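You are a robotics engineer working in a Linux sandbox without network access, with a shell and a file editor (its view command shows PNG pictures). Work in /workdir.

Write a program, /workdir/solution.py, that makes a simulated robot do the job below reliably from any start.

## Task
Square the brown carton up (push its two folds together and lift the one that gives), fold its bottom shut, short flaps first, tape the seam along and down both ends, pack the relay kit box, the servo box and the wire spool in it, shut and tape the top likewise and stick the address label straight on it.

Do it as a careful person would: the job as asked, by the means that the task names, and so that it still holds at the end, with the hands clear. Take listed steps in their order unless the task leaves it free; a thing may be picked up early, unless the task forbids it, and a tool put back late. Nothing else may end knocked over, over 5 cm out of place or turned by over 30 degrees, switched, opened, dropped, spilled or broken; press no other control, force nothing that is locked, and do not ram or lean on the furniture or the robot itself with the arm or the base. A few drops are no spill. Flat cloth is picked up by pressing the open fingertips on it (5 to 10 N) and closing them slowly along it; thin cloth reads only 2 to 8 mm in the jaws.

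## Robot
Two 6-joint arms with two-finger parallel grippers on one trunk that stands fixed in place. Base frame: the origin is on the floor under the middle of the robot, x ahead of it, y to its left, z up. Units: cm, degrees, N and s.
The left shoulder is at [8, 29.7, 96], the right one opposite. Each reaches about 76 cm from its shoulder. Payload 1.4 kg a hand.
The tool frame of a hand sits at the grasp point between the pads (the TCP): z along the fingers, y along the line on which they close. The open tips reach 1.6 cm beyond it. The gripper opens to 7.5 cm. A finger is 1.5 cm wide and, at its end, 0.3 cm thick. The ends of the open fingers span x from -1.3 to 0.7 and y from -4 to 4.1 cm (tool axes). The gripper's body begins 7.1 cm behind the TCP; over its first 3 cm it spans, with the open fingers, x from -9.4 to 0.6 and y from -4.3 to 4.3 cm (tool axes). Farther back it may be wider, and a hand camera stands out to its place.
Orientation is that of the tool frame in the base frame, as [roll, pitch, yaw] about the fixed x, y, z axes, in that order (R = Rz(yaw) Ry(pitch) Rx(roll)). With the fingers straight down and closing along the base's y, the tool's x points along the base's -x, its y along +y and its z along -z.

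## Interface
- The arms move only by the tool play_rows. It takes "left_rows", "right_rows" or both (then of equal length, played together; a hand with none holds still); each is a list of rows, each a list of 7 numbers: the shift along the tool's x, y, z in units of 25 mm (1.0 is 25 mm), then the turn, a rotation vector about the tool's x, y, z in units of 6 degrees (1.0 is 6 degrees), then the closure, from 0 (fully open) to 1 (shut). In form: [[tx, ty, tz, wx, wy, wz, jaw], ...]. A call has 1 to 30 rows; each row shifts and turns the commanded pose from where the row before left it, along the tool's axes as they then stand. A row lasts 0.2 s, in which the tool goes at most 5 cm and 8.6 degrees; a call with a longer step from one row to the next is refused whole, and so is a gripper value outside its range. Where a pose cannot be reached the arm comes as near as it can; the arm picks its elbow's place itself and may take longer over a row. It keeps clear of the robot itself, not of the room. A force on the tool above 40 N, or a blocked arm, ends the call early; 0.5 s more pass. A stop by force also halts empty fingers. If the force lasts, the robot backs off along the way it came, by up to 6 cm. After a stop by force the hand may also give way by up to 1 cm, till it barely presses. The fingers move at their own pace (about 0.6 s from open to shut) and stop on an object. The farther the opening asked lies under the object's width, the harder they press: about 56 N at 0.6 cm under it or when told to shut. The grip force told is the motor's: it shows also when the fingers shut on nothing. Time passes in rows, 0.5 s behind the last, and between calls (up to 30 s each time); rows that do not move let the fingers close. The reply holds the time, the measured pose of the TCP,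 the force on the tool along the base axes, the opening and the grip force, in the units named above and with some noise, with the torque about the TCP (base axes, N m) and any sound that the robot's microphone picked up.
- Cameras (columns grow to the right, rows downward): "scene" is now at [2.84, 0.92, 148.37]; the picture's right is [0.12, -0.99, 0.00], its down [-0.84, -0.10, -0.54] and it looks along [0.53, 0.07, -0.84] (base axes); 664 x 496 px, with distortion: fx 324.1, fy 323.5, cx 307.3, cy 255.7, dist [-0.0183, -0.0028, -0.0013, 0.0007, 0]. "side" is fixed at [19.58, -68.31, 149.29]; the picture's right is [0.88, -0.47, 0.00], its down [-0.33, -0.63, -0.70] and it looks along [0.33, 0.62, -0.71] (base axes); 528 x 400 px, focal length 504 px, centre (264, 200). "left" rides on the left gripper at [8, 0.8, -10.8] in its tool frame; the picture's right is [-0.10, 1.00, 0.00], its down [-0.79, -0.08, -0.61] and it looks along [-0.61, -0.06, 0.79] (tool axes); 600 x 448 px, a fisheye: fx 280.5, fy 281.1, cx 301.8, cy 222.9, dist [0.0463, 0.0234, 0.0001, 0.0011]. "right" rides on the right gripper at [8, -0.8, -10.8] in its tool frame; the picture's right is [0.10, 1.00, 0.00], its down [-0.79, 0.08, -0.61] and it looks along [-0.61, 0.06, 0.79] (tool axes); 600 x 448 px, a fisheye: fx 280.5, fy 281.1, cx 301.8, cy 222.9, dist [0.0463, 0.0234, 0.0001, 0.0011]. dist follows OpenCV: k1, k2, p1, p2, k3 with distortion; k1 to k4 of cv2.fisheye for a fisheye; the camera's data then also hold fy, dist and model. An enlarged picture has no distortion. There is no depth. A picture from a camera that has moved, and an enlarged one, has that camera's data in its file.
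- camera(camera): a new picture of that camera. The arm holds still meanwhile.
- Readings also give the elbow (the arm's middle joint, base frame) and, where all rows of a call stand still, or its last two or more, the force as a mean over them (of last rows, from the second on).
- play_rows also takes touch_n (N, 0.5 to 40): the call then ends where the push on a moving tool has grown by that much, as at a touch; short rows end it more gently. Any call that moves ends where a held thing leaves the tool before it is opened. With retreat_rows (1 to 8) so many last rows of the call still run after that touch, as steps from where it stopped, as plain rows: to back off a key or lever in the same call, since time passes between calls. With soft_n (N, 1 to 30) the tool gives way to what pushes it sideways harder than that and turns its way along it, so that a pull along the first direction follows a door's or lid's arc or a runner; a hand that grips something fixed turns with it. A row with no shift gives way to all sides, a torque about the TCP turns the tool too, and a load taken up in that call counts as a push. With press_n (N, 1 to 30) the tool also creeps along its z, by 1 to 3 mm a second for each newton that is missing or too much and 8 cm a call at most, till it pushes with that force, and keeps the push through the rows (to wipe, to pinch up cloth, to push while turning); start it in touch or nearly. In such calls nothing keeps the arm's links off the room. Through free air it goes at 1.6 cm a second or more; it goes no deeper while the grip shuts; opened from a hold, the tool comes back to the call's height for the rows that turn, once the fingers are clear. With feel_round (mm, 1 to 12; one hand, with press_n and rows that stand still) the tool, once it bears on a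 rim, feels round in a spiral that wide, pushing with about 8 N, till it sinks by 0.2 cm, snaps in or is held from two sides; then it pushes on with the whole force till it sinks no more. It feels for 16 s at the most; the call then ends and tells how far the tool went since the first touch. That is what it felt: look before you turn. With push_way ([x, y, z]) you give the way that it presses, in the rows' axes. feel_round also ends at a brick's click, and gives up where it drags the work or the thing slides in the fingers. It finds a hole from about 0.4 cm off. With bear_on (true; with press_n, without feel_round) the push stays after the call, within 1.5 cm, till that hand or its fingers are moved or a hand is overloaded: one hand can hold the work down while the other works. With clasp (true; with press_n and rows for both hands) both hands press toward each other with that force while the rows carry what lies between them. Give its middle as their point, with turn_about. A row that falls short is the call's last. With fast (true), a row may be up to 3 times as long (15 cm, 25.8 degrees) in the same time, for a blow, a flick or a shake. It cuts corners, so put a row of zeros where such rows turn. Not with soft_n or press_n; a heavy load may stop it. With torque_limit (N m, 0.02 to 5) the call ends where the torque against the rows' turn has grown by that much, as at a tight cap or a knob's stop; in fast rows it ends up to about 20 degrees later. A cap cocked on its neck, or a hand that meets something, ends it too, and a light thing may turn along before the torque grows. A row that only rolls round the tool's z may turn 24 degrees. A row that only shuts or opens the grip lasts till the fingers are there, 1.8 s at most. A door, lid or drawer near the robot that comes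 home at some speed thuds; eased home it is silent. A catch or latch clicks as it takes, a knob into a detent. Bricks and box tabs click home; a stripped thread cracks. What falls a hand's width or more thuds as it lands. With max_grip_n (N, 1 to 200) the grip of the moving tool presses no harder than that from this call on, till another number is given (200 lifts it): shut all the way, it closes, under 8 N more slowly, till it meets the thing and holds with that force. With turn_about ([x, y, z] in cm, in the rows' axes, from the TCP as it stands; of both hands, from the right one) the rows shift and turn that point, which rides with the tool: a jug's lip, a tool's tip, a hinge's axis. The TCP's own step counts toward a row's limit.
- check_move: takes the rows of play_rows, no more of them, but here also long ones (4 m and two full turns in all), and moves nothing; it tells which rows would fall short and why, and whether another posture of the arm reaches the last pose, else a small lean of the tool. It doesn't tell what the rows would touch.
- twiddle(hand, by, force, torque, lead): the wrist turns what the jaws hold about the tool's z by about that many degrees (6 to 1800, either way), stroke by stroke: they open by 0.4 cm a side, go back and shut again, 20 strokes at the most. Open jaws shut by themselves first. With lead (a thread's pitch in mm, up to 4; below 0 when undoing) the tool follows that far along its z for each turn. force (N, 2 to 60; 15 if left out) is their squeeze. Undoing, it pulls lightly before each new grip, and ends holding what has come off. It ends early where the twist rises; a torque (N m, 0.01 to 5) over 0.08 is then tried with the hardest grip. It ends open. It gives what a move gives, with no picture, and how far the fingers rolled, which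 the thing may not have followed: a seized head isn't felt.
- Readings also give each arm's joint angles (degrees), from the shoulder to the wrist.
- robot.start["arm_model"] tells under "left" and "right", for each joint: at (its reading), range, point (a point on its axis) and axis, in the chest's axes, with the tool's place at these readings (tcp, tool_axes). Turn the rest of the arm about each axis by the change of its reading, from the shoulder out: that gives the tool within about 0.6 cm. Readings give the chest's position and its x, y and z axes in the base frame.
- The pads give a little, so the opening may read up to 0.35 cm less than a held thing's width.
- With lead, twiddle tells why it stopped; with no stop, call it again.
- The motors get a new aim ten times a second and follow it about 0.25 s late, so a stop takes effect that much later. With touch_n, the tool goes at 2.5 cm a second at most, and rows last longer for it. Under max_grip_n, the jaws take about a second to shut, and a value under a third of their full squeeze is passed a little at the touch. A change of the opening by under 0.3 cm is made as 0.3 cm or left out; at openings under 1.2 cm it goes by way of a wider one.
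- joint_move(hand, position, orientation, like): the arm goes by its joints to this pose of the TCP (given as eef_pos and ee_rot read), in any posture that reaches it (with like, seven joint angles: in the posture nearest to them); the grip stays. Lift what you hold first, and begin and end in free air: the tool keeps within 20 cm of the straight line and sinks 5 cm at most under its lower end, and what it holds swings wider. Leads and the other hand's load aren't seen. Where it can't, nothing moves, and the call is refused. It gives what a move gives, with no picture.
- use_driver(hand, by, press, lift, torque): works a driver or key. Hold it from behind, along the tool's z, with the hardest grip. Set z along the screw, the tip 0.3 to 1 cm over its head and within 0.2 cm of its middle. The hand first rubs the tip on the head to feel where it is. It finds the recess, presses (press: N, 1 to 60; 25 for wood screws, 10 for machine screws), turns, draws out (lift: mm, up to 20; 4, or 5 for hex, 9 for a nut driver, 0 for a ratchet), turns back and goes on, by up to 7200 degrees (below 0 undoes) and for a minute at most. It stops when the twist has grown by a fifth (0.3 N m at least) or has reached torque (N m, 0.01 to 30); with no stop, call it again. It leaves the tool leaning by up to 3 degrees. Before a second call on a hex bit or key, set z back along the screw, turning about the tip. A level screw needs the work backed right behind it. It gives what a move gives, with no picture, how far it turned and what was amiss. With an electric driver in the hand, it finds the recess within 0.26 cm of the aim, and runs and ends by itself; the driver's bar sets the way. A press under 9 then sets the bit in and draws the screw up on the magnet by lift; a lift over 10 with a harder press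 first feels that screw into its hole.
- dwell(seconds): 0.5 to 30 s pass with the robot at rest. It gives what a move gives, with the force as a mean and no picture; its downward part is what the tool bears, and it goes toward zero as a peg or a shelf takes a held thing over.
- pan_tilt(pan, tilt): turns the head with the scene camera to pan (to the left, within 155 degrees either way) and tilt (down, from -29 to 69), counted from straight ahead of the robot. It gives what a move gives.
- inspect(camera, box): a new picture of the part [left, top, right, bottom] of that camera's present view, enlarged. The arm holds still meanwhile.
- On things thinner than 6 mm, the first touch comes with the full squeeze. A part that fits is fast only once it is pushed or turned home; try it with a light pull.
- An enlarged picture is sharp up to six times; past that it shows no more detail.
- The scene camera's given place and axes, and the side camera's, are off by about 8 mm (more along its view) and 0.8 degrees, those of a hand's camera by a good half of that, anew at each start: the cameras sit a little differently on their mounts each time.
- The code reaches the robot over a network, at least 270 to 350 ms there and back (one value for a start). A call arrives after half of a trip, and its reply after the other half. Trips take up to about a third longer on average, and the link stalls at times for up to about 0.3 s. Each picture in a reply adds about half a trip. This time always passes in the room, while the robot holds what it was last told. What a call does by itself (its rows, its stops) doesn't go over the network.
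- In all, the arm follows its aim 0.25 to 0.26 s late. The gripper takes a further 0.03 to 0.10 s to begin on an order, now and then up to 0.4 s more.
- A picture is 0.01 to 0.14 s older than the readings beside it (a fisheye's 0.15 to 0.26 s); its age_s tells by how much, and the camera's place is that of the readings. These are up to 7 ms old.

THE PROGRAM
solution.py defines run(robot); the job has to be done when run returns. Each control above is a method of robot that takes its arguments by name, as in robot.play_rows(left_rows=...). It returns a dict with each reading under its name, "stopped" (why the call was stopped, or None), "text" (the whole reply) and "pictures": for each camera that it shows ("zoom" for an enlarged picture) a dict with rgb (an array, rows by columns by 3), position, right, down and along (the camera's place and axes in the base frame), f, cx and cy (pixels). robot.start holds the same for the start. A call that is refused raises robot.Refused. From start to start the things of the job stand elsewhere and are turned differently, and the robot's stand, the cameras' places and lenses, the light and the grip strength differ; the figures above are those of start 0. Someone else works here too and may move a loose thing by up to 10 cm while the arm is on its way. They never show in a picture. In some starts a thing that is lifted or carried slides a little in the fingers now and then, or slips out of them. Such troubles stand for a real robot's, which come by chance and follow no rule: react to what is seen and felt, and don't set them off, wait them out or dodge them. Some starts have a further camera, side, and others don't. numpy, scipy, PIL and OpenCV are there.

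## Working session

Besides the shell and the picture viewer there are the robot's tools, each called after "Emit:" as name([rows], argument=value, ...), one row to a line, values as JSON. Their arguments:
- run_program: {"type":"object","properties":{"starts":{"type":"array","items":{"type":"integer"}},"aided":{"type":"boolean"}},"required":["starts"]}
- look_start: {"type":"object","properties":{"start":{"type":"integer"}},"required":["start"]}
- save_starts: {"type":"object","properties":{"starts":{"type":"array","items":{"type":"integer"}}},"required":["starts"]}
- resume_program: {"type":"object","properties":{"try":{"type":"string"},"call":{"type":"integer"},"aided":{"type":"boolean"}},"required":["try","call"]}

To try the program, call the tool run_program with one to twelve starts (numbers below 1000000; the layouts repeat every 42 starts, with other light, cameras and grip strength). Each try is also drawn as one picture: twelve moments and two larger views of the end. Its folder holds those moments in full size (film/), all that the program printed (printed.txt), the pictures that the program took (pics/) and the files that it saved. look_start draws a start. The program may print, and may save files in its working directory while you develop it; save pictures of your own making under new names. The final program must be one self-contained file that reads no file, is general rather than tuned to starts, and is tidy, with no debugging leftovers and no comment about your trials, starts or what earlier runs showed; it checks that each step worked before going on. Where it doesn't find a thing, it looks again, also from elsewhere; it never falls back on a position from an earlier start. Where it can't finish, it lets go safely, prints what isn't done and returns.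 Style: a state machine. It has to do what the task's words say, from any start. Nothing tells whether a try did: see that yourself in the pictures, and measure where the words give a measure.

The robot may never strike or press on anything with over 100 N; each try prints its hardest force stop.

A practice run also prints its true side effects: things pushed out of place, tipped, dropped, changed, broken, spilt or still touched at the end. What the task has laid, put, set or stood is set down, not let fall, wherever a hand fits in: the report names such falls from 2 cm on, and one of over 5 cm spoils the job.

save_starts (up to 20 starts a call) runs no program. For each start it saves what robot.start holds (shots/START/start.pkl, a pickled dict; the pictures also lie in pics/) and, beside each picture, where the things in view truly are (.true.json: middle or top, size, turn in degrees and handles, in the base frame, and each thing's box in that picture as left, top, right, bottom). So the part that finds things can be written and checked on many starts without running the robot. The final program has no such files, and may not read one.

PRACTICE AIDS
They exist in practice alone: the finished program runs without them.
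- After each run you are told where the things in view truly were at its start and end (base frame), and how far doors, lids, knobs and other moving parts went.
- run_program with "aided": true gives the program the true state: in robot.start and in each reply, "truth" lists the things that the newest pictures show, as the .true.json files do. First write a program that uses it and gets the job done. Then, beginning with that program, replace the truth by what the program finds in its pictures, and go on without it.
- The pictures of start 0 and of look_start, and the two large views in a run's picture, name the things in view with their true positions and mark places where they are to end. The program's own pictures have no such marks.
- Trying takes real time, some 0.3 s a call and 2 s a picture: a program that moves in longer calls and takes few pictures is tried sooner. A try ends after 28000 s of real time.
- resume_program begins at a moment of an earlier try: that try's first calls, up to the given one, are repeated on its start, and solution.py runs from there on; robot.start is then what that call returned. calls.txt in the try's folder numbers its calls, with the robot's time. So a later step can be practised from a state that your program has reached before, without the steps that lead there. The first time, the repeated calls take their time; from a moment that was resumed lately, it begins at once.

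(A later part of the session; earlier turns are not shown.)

```bash
cd /workdir && cat src/b_arm.py src/c_motion.py src/e_carton.py
```

```text
# ---------------------------------------------------------------- the arms: kinematics and shape

LIMITS = np.array([[-148, 173], [-88, 118], [2, 175], [-88, 88], [2, 178], [-118, 118]], float)
STIFFNESS = vec(280, 280, 280, 13.5, 13.5, 13.5)        # of the joints, N m / rad
LEVERS = vec(55, 55, 45, 30, 25, 18)                    # cm that the hand sweeps per radian of a joint
TIP = vec(0, 0, 1.6)                                    # the fingertips in the tool frame
DOWN = np.diag([-1.0, 1.0, -1.0])                       # fingers down, hand camera toward the robot
PLATE = Box([0, 0, 81.5], [15.5, 45, 5.3])              # the arms stand on it
BODY = [Box([0, 0, 81.3], [17, 42, 5]), Box([-7, 0, 115], [6, 6, 35], corner=6),
        *[Box([4.5, y, 95], [8.8, 8.8, 9], corner=8.8) for y in (-30, 30)]]
FINGER = np.array([(.4, .15, 1.4, .25), (-.3, .15, 1.4, .25), (.4, .35, 0, .4), (-1.4, .35, 0, .4),
                   (.1, .7, -2, .75), (-1.4, .7, -2, .75), (-2.8, .7, -2, .75), (-.3, 1.2, -4.2, 1.2),
                   (-2.8, 1.2, -4.2, 1.2), (-5.3, 1.2, -4.2, 1.2), (-7.8, 1.4, -5.8, 1.3)])
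PALM = np.array([(x, y, -7.5, 1.5) for x in (-8, -5.5, -3, -.4) for y in (-3.1, 0, 3.1)]
                + [(-4.2, 0, z, 2.9) for z in (-10.5, -13.5, -16.6)] + [(-7.7, 0, -9.5, 1.8)]
                + [(x, 0, -12.2, .9) for x in (0, 2, 4, 6)] + [(9, 0, -12, 1.9)])
TIP_BALLS, FINGER_BALLS = 8, 22                         # so many leading balls of a hand are fingertips and fingers
UP_TO_WRIST = slice(-10)
JOINT_ERRORS = {hand: np.zeros(6) for hand in HANDS}    # true angles less the readings; every run measures them anew


def shoulder_base(hand):
    return vec(6, 30 * SIGN[hand], 96)


def forward(hand, q):
    """Joint points, joint axes, TCP and tool axes for joint angles (..., 6)."""
    q, s = np.asarray(q, float), SIGN[hand]
    a = [q[..., k, None] for k in range(6)]
    out = cos(a[0]) * X - s * sin(a[0]) * Y
    across = np.cross(Z, out)
    base = shoulder_base(hand) + 0 * out
    shoulder = base + 2 * out
    elbow = shoulder + 26.4 * (sin(a[1]) * out + cos(a[1]) * Z)
    fore = a[1] + a[2]
    wrist = elbow + 24.5 * (sin(fore) * out + cos(fore) * Z) + 6 * (sin(fore) * Z - cos(fore) * out)
    pitch = fore + a[3] - 90
    link, up = cos(pitch) * out - sin(pitch) * Z, sin(pitch) * out + cos(pitch) * Z
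    hub = wrist + 7.4 * link
    z = sin(a[4]) * link - s * cos(a[4]) * across
    x = -cos(a[5]) * up + s * sin(a[5]) * np.cross(z, up)
    points = np.stack([base, shoulder, elbow, wrist, hub, hub], -2)
    axes = np.stack([-s * Z + 0 * out, across, across, across, s * up, -s * z], -2)
    return points, axes, hub + 16.63 * z + 4.4 * x, np.stack([x, np.cross(z, x), z], -1)


def inverse(hand, p, R):
    """Joint angles for tool poses, and how many degrees they keep from the joints' ends."""
    s, x, z = SIGN[hand], R[..., 0], R[..., 2]
    hub = p - 4.4 * x - 16.63 * z - shoulder_base(hand)
    radius = np.hypot(hub[..., 0], hub[..., 1])
    out = hub * vec(1, 1, 0) / radius[..., None]
    pitch = np.arctan2(-z[..., 2], (z * out).sum(-1))
    side = np.arcsin(np.clip((z * np.cross(Z, out)).sum(-1), -1, 1))
    r, h = radius - 2 - 7.4 * np.cos(pitch), hub[..., 2] + 7.4 * np.sin(pitch)
    upper, fore = 26.4, np.hypot(24.5, 6)
    bend = np.arccos(np.clip((r * r + h * h - upper ** 2 - fore ** 2) / (2 * upper * fore), -1, cos(16)))
    q2 = np.arctan2(r, h) - np.arctan2(fore * np.sin(bend), upper + fore * np.cos(bend))
    q4 = bend + np.arctan2(6, 24.5)
    x0 = -np.sin(pitch)[..., None] * out - np.cos(pitch)[..., None] * Z
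    roll = np.arctan2((x * np.cross(z, x0)).sum(-1), (x * x0).sum(-1))
    q = np.degrees(np.stack([-s * np.arctan2(hub[..., 1], hub[..., 0]), q2, q4,
                             wrap(np.pi / 2 + pitch - q2 - q4, 2 * np.pi), np.pi / 2 + s * side, -s * roll], -1))
    stretch = 8 * (upper + fore - 0.5 - np.hypot(r, h))
    low, high = joint_ends(hand)
    return q, np.minimum(np.minimum(q - low, high - q).min(-1), stretch)


def joint_ends(hand, margin=0.0):
    return (LIMITS + (margin, -margin)).T + JOINT_ERRORS[hand]


def nearest_pose(hand, q):
    """The tool's pose at joint angles that are kept off their ends."""
    return forward(hand, np.clip(q, *joint_ends(hand, 1)))[2:]


def turned_by(hand, pose, angles):
    """The pose that the tool takes when the joints turn on by some angles."""
    return forward(hand, inverse(hand, *pose)[0] + angles)[2:]


def arm_balls(hand, q, opening=0.0, load=()):
    """Balls (..., n, 4) that cover the hand, what it carries, and the arm."""
    points, axes, p, R = forward(hand, q)
    fingers = np.stack([FINGER, FINGER * vec(1, -1, 1, 1)], 1).reshape(-1, 4)
    local = np.vstack([fingers, PALM, np.reshape(load, (-1, 4))])
    side = np.sign(local[:, 1:2]) * (np.arange(len(local)) < FINGER_BALLS)[:, None] * Y / 2
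    shoulder, elbow, wrist, hub = (points[..., k, :] for k in (1, 2, 3, 4))
    across, up = axes[..., 1, :], SIGN[hand] * axes[..., 4, :]
    crook = elbow + 6 * np.cross(unit(wrist - elbow), across)
    links = [(hub + k * up, 3.2) for k in (4, 7)] + [(wrist + k * across, 3.3) for k in (-1.5, 1.5)]
    links += [((wrist + hub) / 2 + 5 * up, 3.0)]
    links += [(crook + (wrist - crook) * k, 3.7) for k in (0, .2, .4, .6, .8)]
    links += [(shoulder + (elbow - shoulder) * k, 4.3) for k in (.2, .4, .6, .8, 1)]
    centres = np.concatenate([p[..., None, :] + (local[:, :3] + np.multiply.outer(opening, side)) @ np.swapaxes(R, -1, -2),
                              np.stack([c for c, _ in links], -2)], -2)
    radii = np.r_[local[:, 3], [r for _, r in links]]
    return np.concatenate([centres, np.broadcast_to(radii[:, None], centres.shape[:-1] + (1,))], -1)


def body_gap(hand, q, opening):
    """How far a hand keeps from the robot's body, as the controller reckons it from the readings."""
    return gap(arm_balls(hand, q - JOINT_ERRORS[hand], opening)[..., UP_TO_WRIST, :], BODY)


def outreach(hand, q):
    """How far the wrist stands out from the upright axis that the arm swings about."""
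    points = forward(hand, q)[0] - shoulder_base(hand)
    return (points[..., 4, :] * unit(points[..., 1, :])).sum(-1)


def pressing(hand, pose, force, at=TIP):
    """The pose to command so that the soft joints stand at `pose` while the point `at` pushes with `force`."""
    q = inverse(hand, *pose)[0]
    points, axes, p, R = forward(hand, q)
    torque = np.cross(axes, (p + R @ at - points) / 100) @ np.asarray(force, float)
    return nearest_pose(hand, q + np.degrees(torque / STIFFNESS))


def pointing(yaw, pitch, roll=0):
    """Tool axes with the fingers toward `yaw`, `pitch` below level; at roll 0 the hand camera is underneath."""
    return rz(yaw) @ ry(np.asarray(pitch) - 90) @ DOWN @ rz(roll)


def tip_at(point, R):
    return point - R @ TIP, R


# ---------------------------------------------------------------- moving the arms

class Arms:
    """Keeps the commanded poses, plans ways round obstacles and plays them as rows.

    Its poses are true ones: the errors of the joints are added to readings and taken from commands."""

    def __init__(self, robot, obstacles):
        self.robot, self.obstacles, self.reply = robot, obstacles, robot.start
        JOINT_ERRORS.update(dict.fromkeys(HANDS, np.zeros(6)))
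        self.aim = {hand: self.pose(hand) for hand in HANDS}
        self.jaw = {hand: 0.0 for hand in HANDS}
        self.load = {hand: () for hand in HANDS}
        self.astray = set()                             # hands whose commanded pose is only roughly known
        self.random = np.random.default_rng(0)

    def reading(self, hand):
        R = Rotation.from_euler('xyz', self.reply[hand + '_ee_rot'], degrees=True).as_matrix()
        return np.array(self.reply[hand + '_eef_pos']), R

    def pose(self, hand):
        return turned_by(hand, self.reading(hand), JOINT_ERRORS[hand])

    def set_errors(self, hand, errors):
        self.aim[hand] = turned_by(hand, self.aim[hand], errors - JOINT_ERRORS[hand])
        JOINT_ERRORS[hand] = errors

    def point(self, hand, local=TIP):
        p, R = self.pose(hand)
        return p + R @ local

    def opening(self, hand):
        return self.reply[hand + '_grip_width']

    def balls(self, hand):
        return arm_balls(hand, inverse(hand, *self.pose(hand))[0], self.opening(hand), self.load[hand])

    def play(self, paths, jaws=None, jaws_over=(0, 0), **options):
        """Plays lists of poses for one or both hands; the jaws change over the given share of them.

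        Returns whether every row ran."""
        count = max(len(path) for path in paths.values())
        before, rows = dict(self.jaw), {}
        self.jaw.update(jaws or {})
        for hand, path in paths.items():
            path = list(zip(*nearest_pose(hand, inverse(hand, *map(np.array, zip(*path)))[0])))
            paths[hand] = path = [self.aim[hand]] + path + path[-1:] * (count - len(path))
            jaw = np.interp(np.arange(1, count + 1) / count, np.add(jaws_over, [-1e-6, 0]), [before[hand], self.jaw[hand]])
            told = list(zip(*turned_by(hand, tuple(map(np.array, zip(*path))), -JOINT_ERRORS[hand])))
            rows[hand] = [[*map(float, a[1].T @ (b[0] - a[0]) / 2.5), *map(float, rotvec(a[1].T @ b[1]) / 6), float(j)]
                          for a, b, j in zip(told, told[1:], jaw)]
            self.aim[hand] = path[-1]
        for first in range(0, count, 30):
            try:
                self.reply = self.robot.play_rows(**{h + '_rows': r[first:first + 30] for h, r in rows.items()}, **options)
            except self.robot.Refused:
                self.reply = {**self.robot.dwell(seconds=0.5), 'stopped': 'refused'}
            if self.reply['stopped'] or 'out of reach' in self.reply['text']:
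                halted = HANDS if self.reply['stopped'] else paths
                self.astray.update(halted)
                self.aim.update({hand: self._stop_on(hand, paths.get(hand), first) for hand in halted})
                return False
        return True

    def _stop_on(self, hand, path, first):
        """Where on its path the commanded pose of a hand stands after a call that ended early."""
        short = re.search(r'(\w+) hand out of reach.*?row (\d+).*?short by ([\d.]+) cm', self.reply['text'])
        if short and not self.reply['stopped']:
            a, b = path[first + int(short[2]) - 1:][:2]
            lag = float(short[3]) / max(np.linalg.norm(b[0] - a[0]), 0.1) if short[1] == hand else 0
            return [a, *between(a, b, 10)][round(10 * max(1 - lag, 0))]
        return self.pose(hand)

    def follow(self, stations, step=2.5, jaws=None, **options):
        """Goes in straight lines through stations, each a dict of poses for the hands that move."""
        last, paths = dict(self.aim), {hand: [] for hand in stations[0]}
        for station in stations:
            count = max(steps_between(last[hand], station[hand], step, 3 * min(step, 2.5)) for hand in paths)
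            for hand in paths:
                paths[hand] += between(last[hand], station[hand], count)
            last = station
        return self.play(paths, jaws, **options)

    def line(self, hand, *poses, jaw=None, **options):
        return self.follow([{hand: pose} for pose in poses], jaws=None if jaw is None else {hand: jaw}, **options)

    def shift(self, hand, by, **options):
        return self.line(hand, (self.aim[hand][0] + by, self.aim[hand][1]), **options)

    def grip(self, hands, jaw, **options):
        """Opens or shuts the jaws of hands at rest; returns the narrowest opening."""
        for _ in range(2):
            if self.play({hand: [self.aim[hand]] * 4 for hand in hands}, dict.fromkeys(hands, jaw), **options):
                break
        return min(self.opening(hand) for hand in hands)

    def wait(self, seconds):
        self.reply = self.robot.dwell(seconds=seconds)

    def resettle(self, hand):
        """Makes the commanded pose of a hand in free air known again."""
        if hand in self.astray:
            p, R = turned_by(hand, self.aim[hand], -JOINT_ERRORS[hand])
            self.reply = self.robot.joint_move(hand=hand, position=p.tolist(), like=np.insert(inverse(hand, p, R)[0], 2, 0).tolist(),
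                                               orientation=Rotation.from_matrix(R).as_euler('xyz', degrees=True).tolist())
            self.astray.discard(hand)

    def travel(self, goals, jaw=None, room=2.0):
        """Takes hands to poses by ways that keep clear of everything: together where they can, else one after the other."""
        for _ in range(3):
            paths = {hand: self._path(hand, goal, jaw, room) for hand, goal in goals.items()}
            count = max(len(path) for path in paths.values())
            if len(paths) == 2:
                balls = [arm_balls(hand, np.array([inverse(hand, *pose)[0] for pose in path + path[-1:] * (count - len(path))]),
                                   7.5, self.load[hand])[:, ::2] for hand, path in paths.items()]
                if ball_gap(*balls).min() < 4:
                    for hand, goal in goals.items():
                        self.travel({hand: goal}, jaw, room)
                    return
            late = 1 - 2 / max(count, 2)
            if self.play(paths, None if jaw is None else dict.fromkeys(goals, jaw), (late, late)):
                return
            room += 1
        raise Failed('an arm is blocked')

    def _path(self, hand, goal, jaw, room):
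        opening = self.opening(hand) if jaw is None else max(self.opening(hand), 7.5 * (1 - jaw))
        end, spare = inverse(hand, *goal)
        if spare < 0:
            raise Failed('a pose is out of reach')
        way, path = self._find_way(hand, inverse(hand, *self.aim[hand])[0], end, opening, room), []
        for a, b in zip(way, way[1:]):
            count = max(1, int(np.abs(np.radians(b - a) * LEVERS).max() / 6))
            while True:
                poses = list(zip(*forward(hand, np.linspace(a, b, count + 1))[2:]))
                if all(steps_between(u, v, 4.2, 7.7) == 1 for u, v in zip(poses, poses[1:])):
                    break
                count += 1 + count // 6
            path += poses[1:] + poses[-1:]
        return path

    def _find_way(self, hand, start, end, opening, room):
        boxes, other = self.obstacles(), self.balls(OTHER[hand])[TIP_BALLS::2] + vec(0, 0, 0, 1)

        def gaps(q):
            balls = arm_balls(hand, q, opening, self.load[hand])
            own = [body_gap(hand, q, opening), ball_gap(balls, other), outreach(hand, q) - 6]
            return np.stack([gap(balls, [box]) for box in boxes + [PLATE]] + own, -1)

        def sweep(a, b):
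            return np.linalg.norm(np.radians(b - a) * LEVERS, axis=-1)

        ends = [(q, gaps(q) - 0.3) for q in (start, end)]

        def free(a, b):
            q = np.linspace(a, b, 2 + int(sweep(a, b) / 1.5))
            need = np.minimum(room, np.minimum(*[g + 0.1 * sweep(e, q)[:, None] for e, g in ends]))
            return bool((gaps(q) >= need).all())

        if free(start, end):
            return [start, end]
        trees = [[(start, None)], [(end, None)]]
        for attempt in range(1500):
            tree, opposite = trees[attempt % 2], trees[1 - attempt % 2]
            root = tree[self.random.integers(len(tree))][0]
            target = root + self.random.normal(size=6) * vec(1, 1, 1, 1.5, 1.5, 2) * self.random.uniform(3, 25)
            if attempt < 8:
                p, R = forward(hand, tree[0][0])[2:]
                target = inverse(hand, p + (4 + 2 * attempt) * (Z if attempt % 4 < 2 else -R[:, 2]), R)[0]
            target = np.clip(target, *joint_ends(hand, 6))
            target[2], target[4] = max(target[2], 30), np.clip(target[4], 15, 165)
            near = min(tree, key=lambda node: sweep(node[0], target))
            if not free(near[0], target):
                continue
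            tree.append((target, near))
            meet = min(opposite, key=lambda node: sweep(node[0], target))
            if free(target, meet[0]):
                way = self._branch(tree[-1])[::-1] + self._branch(meet)
                way = way[::-1] if attempt % 2 else way
                short = [0]
                while short[-1] < len(way) - 1:
                    here = short[-1]
                    short.append(next(k for k in range(len(way) - 1, here, -1) if k == here + 1 or free(way[here], way[k])))
                return [way[k] for k in short]
        raise Failed('no free way for the %s arm' % hand)

    @staticmethod
    def _branch(node):
        way = []
        while node:
            way.append(node[0])
            node = node[1]
        return way


# ---------------------------------------------------------------- the carton

LENGTH, WIDTH, DEPTH, FLAP, BOARD = 21.0, 15.0, 10.1, 7.5, 0.33
FLOOR = 2 * BOARD
LONG, SHORT = [0, 2], [1, 3]                            # numbers of the walls
WALLS, FLAPS, FAR_FLAPS = range(4), range(4, 8), range(8, 12)       # numbers of the panels


class Carton:
    """Four walls, hinged to a parallelogram, with four flaps at each end; it rests on the table at (x, y, heading).

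    Its x runs along the seam and its z to the end that is being worked on; `tilt` turns it about x, to 90 when it lies on
    a long wall. `corner` is 2 when it is flat and 90 when it is square. Flaps are open at 0 and shut at 90; the first four
    belong to the working end. `contents` holds the places of the packed things in the carton's own axes."""

    def __init__(self, place, tilt=0.0, corner=90.0, flaps=(0,) * 8, contents=()):
        self.place, self.tilt, self.corner, self.flaps = np.array(place, float), tilt, corner, np.array(flaps, float)
        self.R, self.contents = rz(place[2]) @ rx(tilt), dict(contents)
        across = vec(cos(corner), sin(corner), 0)
        way = np.tile([X, across, -X, -across], (3, 1))
        out, up, short = np.cross(way, Z), np.repeat([1, 1, -1], 4)[:, None] * Z, np.arange(12) % 2
        angle = np.r_[np.zeros(4), self.flaps][:, None]
        along, face = cos(angle) * up - sin(angle) * out, cos(angle) * out + sin(angle) * up
        flap = np.arange(12) > 3
        hinges = np.tile([-WIDTH * across, LENGTH * X, WIDTH * across, -LENGTH * X], (3, 1)) / 2
        hinges += up * np.where(flap, DEPTH / 2 - BOARD * short, -DEPTH / 2)[:, None]
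        self.half = np.c_[np.where(short, WIDTH, LENGTH) / 2 - 0.2 * flap * (1 + short), np.full(12, BOARD / 2),
                          np.where(flap, FLAP, DEPTH) / 2]
        self.axes = self.R @ np.stack([np.cross(face, along), face, along], -1)
        middles = (hinges + along * self.half[:, 2:] + face * BOARD / 2) @ self.R.T
        points = middles[:, None] + (CUBE * self.half[:, None]) @ np.swapaxes(self.axes, 1, 2)
        self.centre = vec(place[0], place[1], TABLE - points[..., 2].min())
        self.hinges, self.middles, self.points = self.centre + hinges @ self.R.T, self.centre + middles, self.centre + points

    def but(self, **changes):
        return Carton(**{**{key: getattr(self, key) for key in ('place', 'tilt', 'corner', 'flaps', 'contents')}, **changes})

    def folded(self, walls, angle):
        flaps = self.flaps.copy()
        flaps[walls] = angle
        return self.but(flaps=flaps)

    def toward(self, goal, share):
        return self.but(**{key: (1 - share) * getattr(self, key) + share * getattr(goal, key) for key in ('place', 'tilt', 'corner')})

    def half_turned(self):
        """The same standing carton, counted from its opposite wall."""
        return self.but(place=self.place + vec(0, 0, 180), flaps=self.flaps[[2, 3, 0, 1, 6, 7, 4, 5]],
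                        contents={name: -place for name, place in self.contents.items()})

    def facing(self, course):
        """The same carton, with its heading counted as near to `course` as can be."""
        carton = self if self.tilt or abs(wrap(self.place[2] - course)) <= 90 else self.half_turned()
        return carton.but(place=vec(*self.place[:2], course + wrap(carton.place[2] - course)))

    def other_end(self):
        """The same carton, with the other end as the working end."""
        return Carton(self.place, wrap(self.tilt + 180), 180 - self.corner, self.flaps[[6, 5, 4, 7, 2, 1, 0, 3]])

    def at(self, *local):
        return self.centre + self.R @ local

    def on_top(self, x, y, z=0.0):
        """A point counted from the middle of the shut working end."""
        return self.at(x, y, z + DEPTH / 2 + BOARD)

    def loose_flaps(self, refolded):
        """The flaps that show from above, with the angles at which each may stand."""
        if self.tilt or self.flaps[LONG].min() > 80:
            return {}
        shown = LONG if self.flaps[LONG].max() > 30 else WALLS
        if refolded:
            return {k: np.arange(-40, 92 if k in LONG else 130, 3.0) for k in shown}
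        return {k: np.arange(-24, 25, 3.0) for k in shown if self.flaps[k] < 30}

    def outward(self, wall):
        return self.axes[wall, :, 1]

    def panels(self, numbers=range(12), padding=0.0):
        """Boxes for the panels, padded on the outside."""
        return [Box(self.middles[k] + padding / 2 * self.axes[k, :, 1], self.half[k] + padding / 2 * Y, self.axes[k]) for k in numbers]

    def hull(self):
        local = (self.points.reshape(-1, 3) - self.centre) @ self.R
        return Box(self.at(*(local.max(0) + local.min(0)) / 2), np.ptp(local, axis=0) / 2, self.R)

    def feet(self):
        return self.middles[self.points[..., 2].min(1) < TABLE + 1.5]

    def frame(self):
        """Points along the edges of the panels."""
        shares = np.array([(x, 0, z) for x in np.linspace(-1, 1, 7) for z in (-1, 1)] + [(-1, 0, 0), (1, 0, 0)])
        return (self.middles[:, None] + (shares * self.half[:, None]) @ np.swapaxes(self.axes, 1, 2)).reshape(-1, 3)
```

```bash
cd /workdir && cat src/h_tools.py src/f_calibrate.py dev/st.py dev/harness.py
```

```text
# ---------------------------------------------------------------- planning the work with the gun, the goods and the label

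Grip = namedtuple('Grip', 'at R')                       # the tool's pose in the axes of the thing that it holds
WORK_GRIP = Grip(vec(2.9, 0, -0.2), pointing(180, 110))
ROLLER, GUN_MIDDLE, GUN_WEIGHT = vec(23.2, -4.57, 0), vec(12.1, 0.7, 0), 4.2
GUN_BALLS = np.array([(x, 0, 0, 2) for x in (-4.5, -1.5)] + [(12.9 + 3 * cos(a), 1.45 + 3 * sin(a), 0, 2.9) for a in range(0, 360, 60)]
                     + [(19.4, -2.4, 0, 2.6), (23.2, -4.6, 1.5, 1.3), (23.2, -4.6, -1.5, 1.3)])
FAR_WALL, FIRST_STRETCH, NEAR_WALL, CUTTING = 92, 78, 27, 56        # how steeply the gun points down
TAPE_DOWN = 4.8                                         # how far the roller runs down each end
GUN_COURSE = [(15.5, 5, FAR_WALL), (15.5, -TAPE_DOWN, FAR_WALL), (12, -TAPE_DOWN, FAR_WALL), (12, 1.2, FAR_WALL),
              (3, 1.2, FIRST_STRETCH), (-2, 1.2, 52), (-7, 1.2, NEAR_WALL), (-14, 0, NEAR_WALL),
              (-12, -TAPE_DOWN - 1, NEAR_WALL), (-12, -TAPE_DOWN - 1, CUTTING), (-16, -1, CUTTING), (-16, 6, CUTTING)]
SLOTS = {'relay kit box': vec(5.5, 4.2), 'servo box': vec(1.2, -4.3), SPOOL: vec(-2.9, 4.1)}
LET_GO, GRASP_X = 0.9, 3.0
LABEL_BITE, LABEL_SIDE = 1.7, 2.6
LABEL_BALLS = np.array([(x, y, z, 2.5) for y in (-2, 2) for x, z in ((0, 4), (1, 7), (3, 10))])
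LAYING = [(-1.8, 10, 22), (-1.8, 6, 22), (-3, 4, 24), (-3.7, 2, 26), (-3.95, 0.3, 28), (-3.95, 0.9, 28), (-8, 1.5, 28), (-14, 7, 28)]
PINNING = [(4, 5)] * 4 + [(4, 4), (4, 0.3), (4, 0.3), (1, 0.3)]


def in_tool(grip, points):
    """Points or balls of a held thing in the tool's axes."""
    return np.concatenate([(points[..., :3] - grip.at) @ grip.R, points[..., 3:]], -1)


def gun_grasp(place, grip, lift=0.0):
    return placed(grip.at + (GUN_HEIGHT + lift) * Z, place), rz(place[2]) @ grip.R


def backed(pose, distance):
    return pose[0] - distance * pose[1][..., 2], pose[1]


def laden(pose, grip, share=1.0):
    """The pose to command while the right hand bears a share of the gun's weight."""
    return pressing(RIGHT, pose, share * GUN_WEIGHT * Z, in_tool(grip, GUN_MIDDLE))


def one_course(hand, poses, cost=0.0, opening=0.0, load=()):
    return Courses(hand, np.array([[p for p, _ in poses]]), np.array([[R for _, R in poses]]), cost, opening, load)


def plan_gun_grasp(room, carton, place, grip):
    grasp = gun_grasp(place, grip)
    poses = [backed(grasp, 7), grasp, gun_grasp(place, grip, 7)]
    return one_course(RIGHT, poses, opening=6).clear(room.boxes('gun') + [carton.hull()], part=BEYOND_FINGERS).best()


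def gun_gap(place, boxes, lift=0.0):
    return gap(np.c_[placed(GUN_BALLS[:, :3] + (GUN_HEIGHT + lift) * Z, place), GUN_BALLS[:, 3]], boxes)


def plan_gun_move(room, carton, place, goal):
    """The right hand takes the lying gun, with its camera toward the tail, and lays it down elsewhere."""
    goal = vec(*goal[:2], place[2] + wrap(goal[2] - place[2]))
    boxes, plans = room.boxes('gun')[1:] + [carton.hull()], []
    way = np.linspace(place, goal, 5)
    gaps = [gun_gap(spot, boxes, 3) for spot in way]
    if min(gaps) < min(gaps[0], gaps[-1], 1) - 0.7:
        return None
    for pitch in (90, 80, 70, 60, 50):
        grip = Grip(vec(2.6, 0, -0.3), pointing(0, pitch))
        ends = gun_grasp(place, grip), gun_grasp(goal, grip)
        poses = [backed(ends[0], 7), ends[0], *[gun_grasp(spot, grip, 3) for spot in way], ends[1], backed(ends[1], 7)]
        plans.append(top([one_course(RIGHT, poses, (90 - pitch) / 80, 6).clear(boxes, part=BEYOND_FINGERS).best()], grip))
    return top(plans)


def plan_gun_parking(room, carton):
    """Where the gun is to lie: out of the carton's way, and so that the hand can take it the way it is used."""
    place = room.places['gun']
    x, y, angle = grid((5, 0, -5, -10, -15), (10, 5, 0, -5, -10, -15), range(-110, 111, 10))
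    rolls, turned = placed(ROLL, place) + np.c_[x, y, 0 * x] @ rz(room.edge[2]).T, rz(place[2] + angle)
    balls = rolls[:, None] + (GUN_BALLS[:, :3] - ROLL) @ np.swapaxes(turned, 1, 2)
    crowding = np.maximum(34 - np.linalg.norm(balls[..., :2] - TAPING_PLACE[:2], axis=-1).min(-1), 0)
    order = np.argsort(4 * np.hypot(x, y) + np.abs(angle) / 2 + 10 * crowding)
    goals = [np.r_[(rolls[k] - turned[k] @ ROLL)[:2], place[2] + angle[k]] for k in order if room.on_table(rolls[k]) > 7]

    def plan(goal):
        clear = gun_gap(goal, room.boxes('gun')[1:] + [carton.hull()]) > 1.5
        return clear and weakest(plan_gun_grasp(room, carton, goal, WORK_GRIP), lambda: plan_gun_move(room, carton, place, goal))

    return first_good(goals, plan, 1.8, 500)[0]


def gun_pose(carton, x, y, z, steepness):
    """The tool's pose with the gun's roller at a point counted from the middle of the carton's top."""
    R = carton.R @ ry(steepness) @ rx(90) @ WORK_GRIP.R
    return carton.on_top(x, y, z) - R @ in_tool(WORK_GRIP, ROLLER), R


def plan_tape(room, carton):
    """The gun's course over the seam; the left hand first straddles the seam, then holds the carton at its side."""
    shut, boxes = carton.folded(WALLS, 90), room.boxes('gun')
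    gun = one_course(RIGHT, [gun_pose(shut, x, 0, z, e) for x, z, e in GUN_COURSE], 0, 2.2, in_tool(WORK_GRIP, GUN_BALLS))
    gun = gun.clear(boxes).best()
    if not gun:
        return None
    x, yaw, pitch = grid((-6.3, -7), range(15, 46, 5), range(25, 61, 5))
    R = (shut.R @ pointing(-yaw, pitch))[:, None]
    tips = shut.on_top(0, 0) + x[:, None, None] * shut.R[:, 0] + vec(7, 3, 0.3)[:, None] * Z
    straddle = Courses(LEFT, tips - R @ TIP, R, yaw / 150 + np.abs(pitch - 35) / 100, 7.5)
    straddle.clear(carton.folded(LONG, 50).panels([4, 6]), [0], BEYOND_FINGERS, slack=0.5)
    x, yaw, pitch, roll = grid((-6, -3, 0), range(40, 91, 10), range(20, 51, 5), range(-60, 1, 20))
    R = (shut.R @ pointing(-yaw, pitch, roll))[:, None]
    tips = shut.on_top(0, 6) + x[:, None, None] * shut.R[:, 0] + vec(3, 0.3)[:, None] * Z
    aside = Courses(LEFT, tips - R @ TIP, R, np.abs(pitch - 35) / 100)
    holds = []
    for courses, others in ((straddle, gun.balls[:5]), (aside, gun.balls[4:])):
        plans = courses.clear(boxes + [shut.hull()], part=BEYOND_FINGERS).ranked(40)
        apart = [ball_gap(plan.balls[-1], others).min() for plan in plans]
        holds.append(top(plan._replace(score=min(plan.score, room)) for plan, room in zip(plans, apart) if room > 0))
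    if all(holds):
        return Plan(min(gun.score, *[hold.score for hold in holds]), {LEFT: holds[0].poses[LEFT] + holds[1].poses[LEFT], **gun.poses})


def item_balls(name):
    half = ITEMS[name][1]
    if name == SPOOL:
        return np.array([(1.1 * cos(a), 1.1 * sin(a), 0, 1.6) for a in range(0, 360, 60)])
    return np.c_[CUBE[::2] * (half - half[2]) * vec(1, 1, 0), [half[2]] * 4]


def packed_boxes(carton):
    return [Box(carton.at(*place, FLOOR - DEPTH / 2 + ITEMS[name][1][2]), ITEMS[name][1], carton.R)
            for name, place in carton.contents.items()]


def item_grip(name, lean, spin=0, off=0.0):
    return Grip(rz(spin) @ vec(-off, 0, ITEMS[name][1][2] - 0.3), rz(spin) @ ry(lean) @ DOWN)


def grip_width(name, grip):
    return 2 * np.abs(grip.R[:, 1]) @ ITEMS[name][1]


def plan_pick(room, carton, name, hand, grip, place=None, tilts=(0, -10, 10)):
    """From above a thing down to it and up again; a hand that is a little tilted rights the thing as it grips."""
    place = room.places[name] if place is None else place
    yaw, tilt = grid(range(0, 360, 15) if name == SPOOL else place[2] + vec(0, 180), tilts)
    R = (rz(yaw) @ grip.R @ rx(tilt))[:, None]
    p = placed((ITEMS[name][1][2] + vec(0, 0, 5, 0)[:, None]) * Z, place) + (rz(yaw) @ grip.at)[:, None]
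    p -= vec(5, 0, 0, 2.5)[:, None] * R[..., 2]
    boxes = room.boxes(name) + (carton.panels() if carton else [])
    courses = Courses(hand, p, R, np.abs(tilt) / 15, 7.5)
    return courses.clear(boxes[1:], weight=1.5).clear(boxes[:1], part=BEYOND_FINGERS).best()


def slots_for(carton, name):
    """The places on the floor that are kept for a thing; the first thing packed settles which way round they lie."""
    first = next(iter(ITEMS))
    if name == first:
        return SLOTS[name] * np.array([(1, 1), (-1, 1)])
    slot = SLOTS[name] * np.where(carton.contents[first] < 0, -1, 1)
    return slot * np.array([(1, 1), (1 if name == SPOOL else -1, 1)])


def plan_put(room, carton, name, hand, grip):
    """From above the carton down to a slot on its floor.

    The hand leans back, so that its camera passes the flaps, and tilts off the wall, which its finger may nudge."""
    half = ITEMS[name][1]
    which, tilt, nod, drop, ahead = (a[:, None] for a in grid((0, 1), (14, 21, 28), (0, 7, 14), (0, 0.5), (-0.8, 0, 0.8)))
    x, y = np.moveaxis(slots_for(carton, name)[which.astype(int)], -1, 0)
    turned = carton.R @ rx(np.sign(y) * tilt) @ rz(90 + 90 * np.sign(x)) @ ry(nod)
    low = vec(DEPTH + FLAP + 2, 15, 12, 9, 5, FLOOR) + drop * vec(0, 0, 0, 0, 0, 1) - DEPTH / 2
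    local = np.stack([x + np.sign(x) * ahead * vec(1, 1, 1, 0.6, 0, 0), y - np.sign(y) * vec(1.9, 1.9, 1.9, 1.9, 1.1, 0.6),
                      low + np.abs(turned[..., 2, :]) @ half], -1)
    cost = nod / 60 + drop / 4 + np.abs(tilt - 18) / 40 + np.abs(ahead) / 20
    courses = Courses(hand, carton.centre + local @ carton.R.T + turned @ grip.at, turned @ grip.R,
                      cost[:, 0], 2 * half[1] + LET_GO, in_tool(grip, item_balls(name)))
    sides, ends = carton.panels([0, 2, 4, 6], 6), carton.panels([1, 3, 5, 7], 6)
    courses.clear(sides + ends, slice(4)).clear(ends, slice(4, 6), slack=0.5)
    courses.clear(sides, slice(4, 6), BEYOND_FINGERS).clear(sides, slice(4, 6), slack=1.2)
    return courses.clear(packed_boxes(carton), [5], weight=2, slack=0.2).clear(room.boxes(name)[1:]).best(1.5)


def packing_picks(room, carton, name, hand):
    """The picks whose grips may do for packing; their goals are those grips."""
    grips = [item_grip(name, lean, 0, GRASP_X - abs(SLOTS[name][0])) for lean in (20, 15, 10, 5, 0)]
    picks = [top([plan_pick(room, carton, name, hand, grip)], grip) for grip in grips]
    return [pick for pick in picks if pick and pick.score > 0.6]


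def plan_item(room, carton, name, hand):
    """The pick whose grip suits the putting down best."""
    return top(weakest(pick, lambda: plan_put(room, carton, name, hand, pick.goal)) for pick in packing_picks(room, carton, name, hand))


def plan_shift(room, carton, name, packer):
    """Takes a thing by any grip to a spot where it lies better for packing; the goal is that grip and that spot."""
    grips = [item_grip(name, lean, spin) for lean in range(-50, 31, 10) for spin in ((0, 90) if name == 'servo box' else (0,))]
    picks = [top([plan_pick(room, carton, name, hand, grip)], grip) for hand in HANDS for grip in grips]
    picks = sorted(filter(None, picks), key=lambda pick: grip_width(name, pick.goal) / 2 - pick.score - pick.goal.R[2, 0])[:4]
    radius, bearing, yaw = grid(range(26, 46, 4), range(-100, 101, 8), (90, 60, 120, 30, 150, 0))
    spots = np.c_[shoulder_base(packer)[:2] + radius[:, None] * rz(bearing)[:, :2, 0], bearing + yaw]
    balls = np.c_[spots[:, :2], TABLE + 2 + 0 * yaw, 5 + 0 * yaw]
    station = stations(room, carton, PACKING_PLACE[packer])[0]
    free = np.minimum(gap(balls[:, None], room.boxes(name)[1:] + [carton.hull(), station.hull(), PLATE]), room.on_table(balls[:, :3]) - 4)
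    cost = np.abs(radius - 35) / 4 + np.abs(yaw - 90) / 40 - np.minimum(free, 6)
    cost += np.linalg.norm(spots[:, :2] - room.places[name][:2], axis=1) / 10

    def plan(spot):
        again = plan_pick(room, station, name, packer, item_grip(name, 10), spot, [0])
        return again and top(top([weakest(pick, lambda: again, lambda: plan_pick(room, carton, name, *pick.poses, pick.goal, spot, [0]))],
                                 (pick.goal, spot)) for pick in picks)

    return picks and first_good([spots[k] for k in np.argsort(cost) if free[k] > 0.5], plan, min(1.2, picks[0].score), 150)[1]


def plan_peel(room, carton, twist):
    """The left hand takes the label by its free end and lifts it off the feeder."""
    place, pitch = room.places['label'], vec(22, 27, 32, 17)
    R = (pointing(place[2], pitch) @ twist)[:, None]
    way = np.array([(-5.5, 0, 1.5), (-2.7, 0, 0), (0, 0, 0), (-1, 0, 1), (-4, 0, 4), (-7, 0, 9)])
    tips = placed(way + vec(LABEL_BITE - LABEL[0], 0, FEED_HEIGHT - 0.2), place)
    courses = Courses(LEFT, tips - R @ TIP, R, np.abs(pitch - 22) / 30, 5)
    return courses.clear(room.boxes() + [carton.hull()], part=BEYOND_FINGERS).clear(room.solids('label')[:1], part=FINGERS).best()


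def plan_stick(room, carton, twist):
    """The left hand lays the label along the carton's top, where the right fingertip pins it."""
    boxes, plans = room.boxes() + [carton.hull()], []
    yaw, pitch = grid(range(-30, 121, 15), range(35, 81, 15))
    R = pointing(yaw, pitch)[:, None]
    for y in (LABEL_SIDE, -LABEL_SIDE):
        lay = one_course(LEFT, [tip_at(carton.on_top(x, y, z), carton.R @ pointing(0, slope) @ twist) for x, z, slope in LAYING], 0, 1.2)
        tips = np.array([carton.on_top(x, y, z) for x, z in PINNING])
        pin = Courses(RIGHT, tips - R @ TIP, R, (80 - pitch) / 200)
        plans.append(best_pair(*[courses.clear(boxes, part=BEYOND_FINGERS) for courses in (lay, pin)], 12))
    return top(plans)


def plan_label(room, carton):
    """The peeling whose grip suits the sticking best; the goal is how the hand is turned on the label."""
    plans = []
    for swing, roll in zip(*grid((0, 20, -20, 35, -35, 50, -50), (90, -90))):
        twist, cost = rz(roll) @ ry(swing), abs(swing) / 35
        if not plans or 2 - cost > top(plans).score:
            plan = weakest(plan_peel(room, carton, twist), lambda: plan_stick(room, carton, twist))
            plans += [plan._replace(score=plan.score - cost, goal=twist)] if plan else []
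    return top(plans)


def matches(first, second, usable):
    """Pixel pairs of the same features in two pictures from nearly one place."""
    u, v = np.meshgrid(np.arange(0, first.width, 1.0), np.arange(0, first.height, 1.0))
    source = second.pixels(first.origin + 85 * first.rays(np.stack([u, v], -1))).astype(np.float32)
    inside = ((source > 2) & (source < (second.width - 3, second.height - 3))).all(-1)
    images = [first.light.astype(np.float32), cv2.remap(second.light.astype(np.float32), source, None, cv2.INTER_CUBIC)]
    a, b = (np.clip(128 + 200 * (image - cv2.GaussianBlur(image, (0, 0), 6)), 0, 255).astype(np.uint8) for image in images)
    start = cv2.goodFeaturesToTrack(a, 400, 0.01, 5, mask=cv2.erode((inside & usable).astype(np.uint8), disc(9)), blockSize=5)
    if start is None:
        return np.zeros((0, 2)), np.zeros((0, 2))
    end, found, _ = cv2.calcOpticalFlowPyrLK(a, b, start, None, winSize=(13, 13), maxLevel=2)
    back, found_back, _ = cv2.calcOpticalFlowPyrLK(b, a, end, None, winSize=(13, 13), maxLevel=2)
    good = (found & found_back)[:, 0].astype(bool) & (np.abs(back - start).max((1, 2)) < 0.2)
    return start[good, 0].astype(float), second.pixels(first.origin + 85 * first.rays(end[good, 0].astype(float)))


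def find_mount(shots, usable):
    """How the head camera sits on its mount, from pictures at several pans and tilts.

    Every feature fixes the direction in which it shifts; those that lie on the table also fix by how much."""
    pairs = [(other, *matches(shots[0], other, usable)) for other in shots[1:]]

    def misfit(mount):
        first, parts = shots[0].mounted(mount), []
        for other, here, there in pairs:
            rays = first.rays(here)
            on_table = first.origin + rays * (TABLE + 1 - first.origin[2]) / np.minimum(rays[:, 2:], -0.1)
            expected = other.mounted(mount).pixels(on_table)
            way = unit(other.pixels(on_table + rays) - expected)
            off = there - expected
            parts += [off[:, 0] * way[:, 1] - off[:, 1] * way[:, 0], 0.5 * (off * way).sum(-1)]
        return np.concatenate(parts + [0.2 * mount])

    mount = np.zeros(6)
    for spread in (1.5, 0.3):
        mount = optimize.least_squares(misfit, mount, loss='cauchy', f_scale=spread).x
    return mount


def card_edges(shot, flat, reach):
    """Points of the flat carton's outline, their outward directions, and the pixels at which the card truly ends."""
    rim, out = shot.rim(flat.points.reshape(-1, 3), 80)
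    steps = np.arange(-reach - 1, reach + 1.01, 0.05)
    lines = rim[:, None] + steps[:, None] * out[:, None]
    card = shot.sample(opened(shot.colour('card'), 1), lines)
    other = shot.sample(~shot.colour('card') & ~shot.colour('dark'), lines) * shot.shows(lines)
    inside, outside = (ndimage.uniform_filter1d(side, 20, axis=1) for side in (card, other))
    contrast = inside[:, 10:-30] + outside[:, 30:-10]
    found, sharp = contrast.argmax(1) + 20, contrast.max(1) > 1.7
    return rim[sharp], out[sharp], shot.pixels(lines[np.arange(len(rim)), found - 1])[sharp]


def find_joint_errors(hand, views, flat):
    """The errors of an arm's joints and of its camera's mount, from pictures of the flat carton with the poses as read."""

    def corrected(errors):
        return [shot.mounted(errors[6:]).carried(read, turned_by(hand, read, errors[:6])) for shot, read in views]

    def misfit(errors):
        parts = [((shot.origin + shot.rays(pixels) * np.linalg.norm(rim - shot.origin, axis=-1, keepdims=True) - rim) * out).sum(-1)
                 for shot, (rim, out, pixels) in zip(corrected(errors), edges)]
        return np.concatenate(parts + [0.4 * errors / vec(1.5, 1.5, 1.5, 4, 4, 4, 0.4, 0.4, 0.4, 0.5, 0.5, 0.5)])

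    errors = np.zeros(12)
    for reach in (6, 3, 1.5):
        edges = [card_edges(shot, flat, reach) for shot in corrected(errors)]
        errors = optimize.least_squares(misfit, errors, loss='soft_l1', f_scale=reach / 6).x
    off = np.abs(misfit(errors)[:-12])
    if (off < 0.5).sum() < max(60, 0.6 * len(off)):
        raise Failed('the %s arm cannot be calibrated' % hand)
    return errors[:6], errors[6:]


import sys,pickle; sys.path.insert(0,'/workdir/dev')
from t_close import *
from builtins import print
def states(run):
    f=open('/workdir/runs/%s/state4.pkl'%run.replace('_','_start'),'rb'); L=[]
    while True:
        try: L.append(pickle.load(f))
        except EOFError: return L
def state_at(run,name,nth=0):
    e=[e for e in states(run) if e[8]==name][nth]; r=Room(); r.__dict__.update(e[3]); return r,Carton(*e[2]),e


# ================================================================ DEV HARNESS (not part of the final program)
import os, glob, pickle, copyreg, time, traceback
np.set_printoptions(precision=1, suppress=True, linewidth=200, legacy='1.25')
def startno():
    m = re.search(r'start(\d+)', os.getcwd()); return int(m.group(1)) if m else 0
def sig(r): return np.r_[r['time_s'] / 5, r['left_eef_pos'], r['right_eef_pos'], r['left_grip_width'], r['right_grip_width']]
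def dump(c): return c and (c.place, c.tilt, c.corner, c.flaps, c.contents)
def show(c): return '%s t%d c%.0f f%s' % (c.place, c.tilt, c.corner, c.flaps.round().astype(int))
class Spy:
    def __init__(s, robot): s.robot, s.start, s.Refused, s.n, s.truth, s.fresh, s.heard = robot, robot.start, robot.Refused, 0, {}, {}, []
    def __getattr__(s, name):
        def call(**k):
            s.n += 1; r = getattr(s.robot, name)(**k)
            if 'left_eef_pos' in r:
                with open('text.txt', 'a') as f: say('@%d %s' % (s.n, name), {a: b for a, b in k.items() if 'rows' not in a}, *['%s m%s aim%s F%s w%.1f' % (h[0], np.array(r[h + '_eef_pos']), s.job.arms.aim[h][0], np.array(r[h + '_force']), r[h + '_grip_width']) for h in HANDS], r['stopped'] or '', *re.findall('heard:.*', r['text']), file=f)
            if r.get('pictures'):
                s.fresh = {t['name']: t for t in r.get('truth') or []}; s.truth.update(s.fresh)
                for kind, pic in r['pictures'].items(): s.job.log(kind, pic)
            if r.get('stopped') and 'touch' not in r['stopped'] and 'as was asked' not in r['stopped']: print('  STOP@%d' % s.n, r['stopped'][:110])
            if 'out of reach' in r['text'] or 'would meet' in r['text']: print('  SHORT@%d' % s.n, [l for l in r['text'].split('\n') if 'reach' in l or 'meet' in l][0][:230], [np.round(r[h + '_joint angles']) for h in HANDS])
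            s.heard += [l[7:] for l in r['text'].split('\n') if l.startswith('heard')]
            return r
        return call
NAMES = ['brown carton' + (' %s wall' % w if w != 'front' else '') for w in ('front', 'right', 'back', 'left')] + \
        ['brown carton %s %s flap' % (w, e) for e in ('bottom', 'top') for w in ('front', 'right', 'back', 'left')]
def true_carton(T, expected, flipped):
    have = [k for k in range(12) if NAMES[k] in T and 'centre' in T[NAMES[k]]]
    if len(have) < 2: return None
    P = np.array([T[NAMES[k]]['centre'] for k in have]); old = expected.other_end().flaps if flipped else expected.flaps
    fl = [T[NAMES[k]]['now'] if k in have else None for k in range(4, 12)]
    fl = [f if f is not None else (fl[(k + 2) % 4 + k // 4 * 4] or old[k]) for k, f in enumerate(fl)]
    cs = [180 - T[n]['now'] if 'back' in n else T[n]['now'] for n in NAMES[1:4] if n in T]
    corner = cs[0] if cs else expected.corner
    best = None
    for tilt in (0, 90, -90, 180):
        M = Carton(vec(0, 0, 0), tilt, corner, fl).middles[have]; a, b = M - M.mean(0), P - P.mean(0)
        h = np.degrees(np.arctan2((a[:, 0] * b[:, 1] - a[:, 1] * b[:, 0]).sum(), (a[:, :2] * b[:, :2]).sum()))
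        t = P.mean(0) - rz(h) @ M.mean(0); e = np.abs(M @ rz(h).T + [t[0], t[1], 0] - P).mean()
        if best is None or e < best[0]: best = (e, Carton(vec(t[0], t[1], h), tilt, corner, fl))
    c = best[1].other_end() if flipped else best[1]
    if best[0] > .3: print('   (truth misfit %.1f)' % best[0])
    if c.tilt == 0: return c.facing(expected.place[2])
    if c.tilt == -expected.tilt: c = Carton(c.place + vec(0, 0, 180), -c.tilt, c.corner, c.flaps[[2, 3, 0, 1, 6, 7, 4, 5]])
    return c.but(place=vec(*c.place[:2], expected.place[2] + wrap(c.place[2] - expected.place[2])))
class DevJob(Job):
    def log(s, kind, pic):
        pic = dict(pic); pic['rgb'] = cv2.imencode('.jpg', pic['rgb'], [1, 95])[1]
        with open('looks.pkl', 'ab') as f:
            pickle.dump(('hand' if kind in HANDS else kind, s.machine.state, pic, s.eyes.mount, s.eyes.grey, np.vstack([s.arms.balls(h) for h in HANDS]), dict(s.room.places),
                         {h: s.arms.pose(h) for h in HANDS}, dump(s.carton), s.robot.fresh, dict(n=s.robot.n, cam=kind, aim=dict(s.arms.aim), opening={h: s.arms.opening(h) for h in HANDS}, bottom_done=s.bottom_done,
                         held={h: (v.name, tuple(v.grip), v.place) for h, v in s.held.items()}, read={h: s.arms.reading(h) for h in HANDS}, errors=dict(JOINT_ERRORS), hand_mounts=dict(s.eyes.hand_mounts))), f)
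    def calibrate(s):
        r = Job.calibrate(s); print('  errors', *[np.r_[JOINT_ERRORS[h], s.eyes.hand_mounts[h]] for h in HANDS]); return r
    def look(s, *guesses, **k):
        before = s.carton
        shot = Job.look(s, *guesses, **k)
        t = true_carton(s.robot.fresh, s.carton, s.bottom_done)
        if VERBOSE and np.abs(before.points - s.carton.points).max() > .6: print('  see', show(s.carton), 'off', s.carton.place - before.place)
        if t is not None and np.abs(t.points - s.carton.points)[:4].max() > .8: print('  TRUE', show(t), 'seen', show(s.carton))
        elif t is not None and np.abs(t.flaps - s.carton.flaps)[:4].max() > 4: print('  true flaps', t.flaps[:4].round().astype(int))
        if s.carton.contents or s.machine.state == 'check_in': print('  in', *['%s%s' % (n[:3], np.r_[(np.array(s.robot.fresh[n]['centre']) - s.carton.at(0, 0, -DEPTH / 2)) @ s.carton.R, wrap(s.robot.fresh[n]['yaw'] - s.carton.place[2], 180), s.robot.fresh[n].get('tilt', 0)]) for n in ITEMS if n in s.robot.fresh and np.linalg.norm(s.robot.fresh[n]['centre'] - s.carton.centre) < 12])
        return shot
    def close_look(s, hand, name):
        off = Job.close_look(s, hand, name); print('  close', name[:5], off[:2]); return off
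    def bring(s, *a, **k):
        t = time.process_time(); p = Job.bring(s, *a, **k); print('  bring', s.carton.place, '%.1f cpu%.0f' % (p.score, time.process_time() - t)); return p
    def save(s):
        s.arms.play({LEFT: [s.arms.aim[LEFT]]})
        d = {k: v for k, v in s.__dict__.items() if k not in ('robot', 'arms', 'eyes', 'room', 'carton', 'held', 'machine')}
        v = s.eyes.view
        with open('state4.pkl', 'ab') as f:
            pickle.dump((sig(s.arms.reply), d, dump(s.carton), s.room.__dict__, (s.arms.aim, s.arms.jaw, s.arms.load, s.arms.astray), (s.eyes.mount, s.eyes.grey, v and v.picture), s.robot.n,
                         {h: (v.name, tuple(v.grip), v.place) for h, v in s.held.items()}, s.machine.state, dict(JOINT_ERRORS), s.eyes.hand_mounts), f)
    def restore(s):
        for f in sorted(glob.glob('/workdir/runs/*_start%d/state4.pkl' % startno()))[::-1]:
            with open(f, 'rb') as fh:
                while True:
                    try: e = pickle.load(fh)
                    except EOFError: break
                    if np.abs(e[0] - sig(s.robot.start)).max() < .5:
                        s.__dict__.update(e[1]); s.carton = e[2] and Carton(*e[2]); s.room.__dict__.update(e[3])
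                        s.arms.aim, s.arms.jaw, s.arms.load, s.arms.astray = e[4]; s.eyes.mount, s.eyes.grey, pic = e[5]; s.eyes.view = pic and s.eyes._shot(pic); s.robot.n = e[6]
                        s.held = {h: Held(v[0], Grip(*v[1]), v[2]) for h, v in e[7].items()}; s.machine.state = e[8]
                        if len(e) > 9: JOINT_ERRORS.update(e[9]); s.eyes.hand_mounts = e[10]
                        return True
        print('NO SAVED STATE')
say = print
def print(*a):
    with open('log.txt', 'a') as f:
        say(*a, file=f)
        if a and re.match(r'[\w ]+: ', str(a[0])) and a[0][0] != ' ':
            TROUBLES.append(a[0][:70])
            if sys.exc_info()[0] and not issubclass(sys.exc_info()[0], Failed): say(traceback.format_exc()[-1200:], file=f)
import sys
TROUBLES = []
_go0, _sight0 = Stroke.go, Stroke.sight
def _go1(s, x, z, e, push=(0, 0), step=0.5):
    r = _go0(s, x, z, e, push, step)
    with open('tape.txt', 'a') as f: say('@%d go %.1f %.1f e%d %s sd%.1f m%s' % (s.arms.robot.n, x, z, e, vec(*push), s.side, (s.roller() - s.carton.on_top(0, 0)) @ s.carton.R), *re.findall('heard:(.*)', s.arms.reply['text']), file=f)
    return r
def _sight1(s): _sight0(s); print('  aside %.1f' % s.aside)
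Stroke.go, Stroke.sight = _go1, _sight1
def LOG(what, value, shrink, arms, tips):
    T = {t['name']: t for t in arms.reply.get('truth') or []}; w = T.get('brown carton right wall') or T.get('brown carton left wall')
    with open('sq.txt', 'a') as f: say(what, value, 'th', w and w['now'], 'shr %.1f' % shrink, 'L', arms.point(LEFT) - tips[LEFT], 'R', arms.point(RIGHT) - tips[RIGHT], 'F', np.array(arms.reply['right_force']), 'w', arms.opening(RIGHT), T.get('brown carton', {}).get('foot_top_z'), file=f)
def run(robot):
    spy = Spy(robot); spy.job = job = DevJob(spy); job.machine = m = Machine(job)
    if robot.start['time_s'] > 0: job.restore()
    RESUMED(job); t0 = time.time()
    stop = lambda: STOP_AT in (m.state, (m.state, job.bottom_done))
    try:
        while m.state and not stop() and sum(m.failures.values()) <= MAX_FAILS:
            job.save(); print('%s @%d t=%d' % (m.state, spy.n, job.arms.reply['time_s']), *Counter(' '.join(spy.heard).replace(',', '').split()).items()); spy.heard.clear()
            m.step()
    except Exception: print(traceback.format_exc()[-900:])
    job.save(); print('end %s @%d t=%d real=%d cpu=%d' % (m.state, spy.n, job.arms.reply['time_s'], time.time() - t0, time.process_time()), *spy.heard)
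    say('end', m.state, job.bottom_done, TROUBLES[:4])
    if QUIET: robot.pan_tilt(pan=150, tilt=-25)
VERBOSE, STOP_AT, MAX_FAILS, QUIET = True, 'never', 2.9, True
RESUMED = lambda job: None
```

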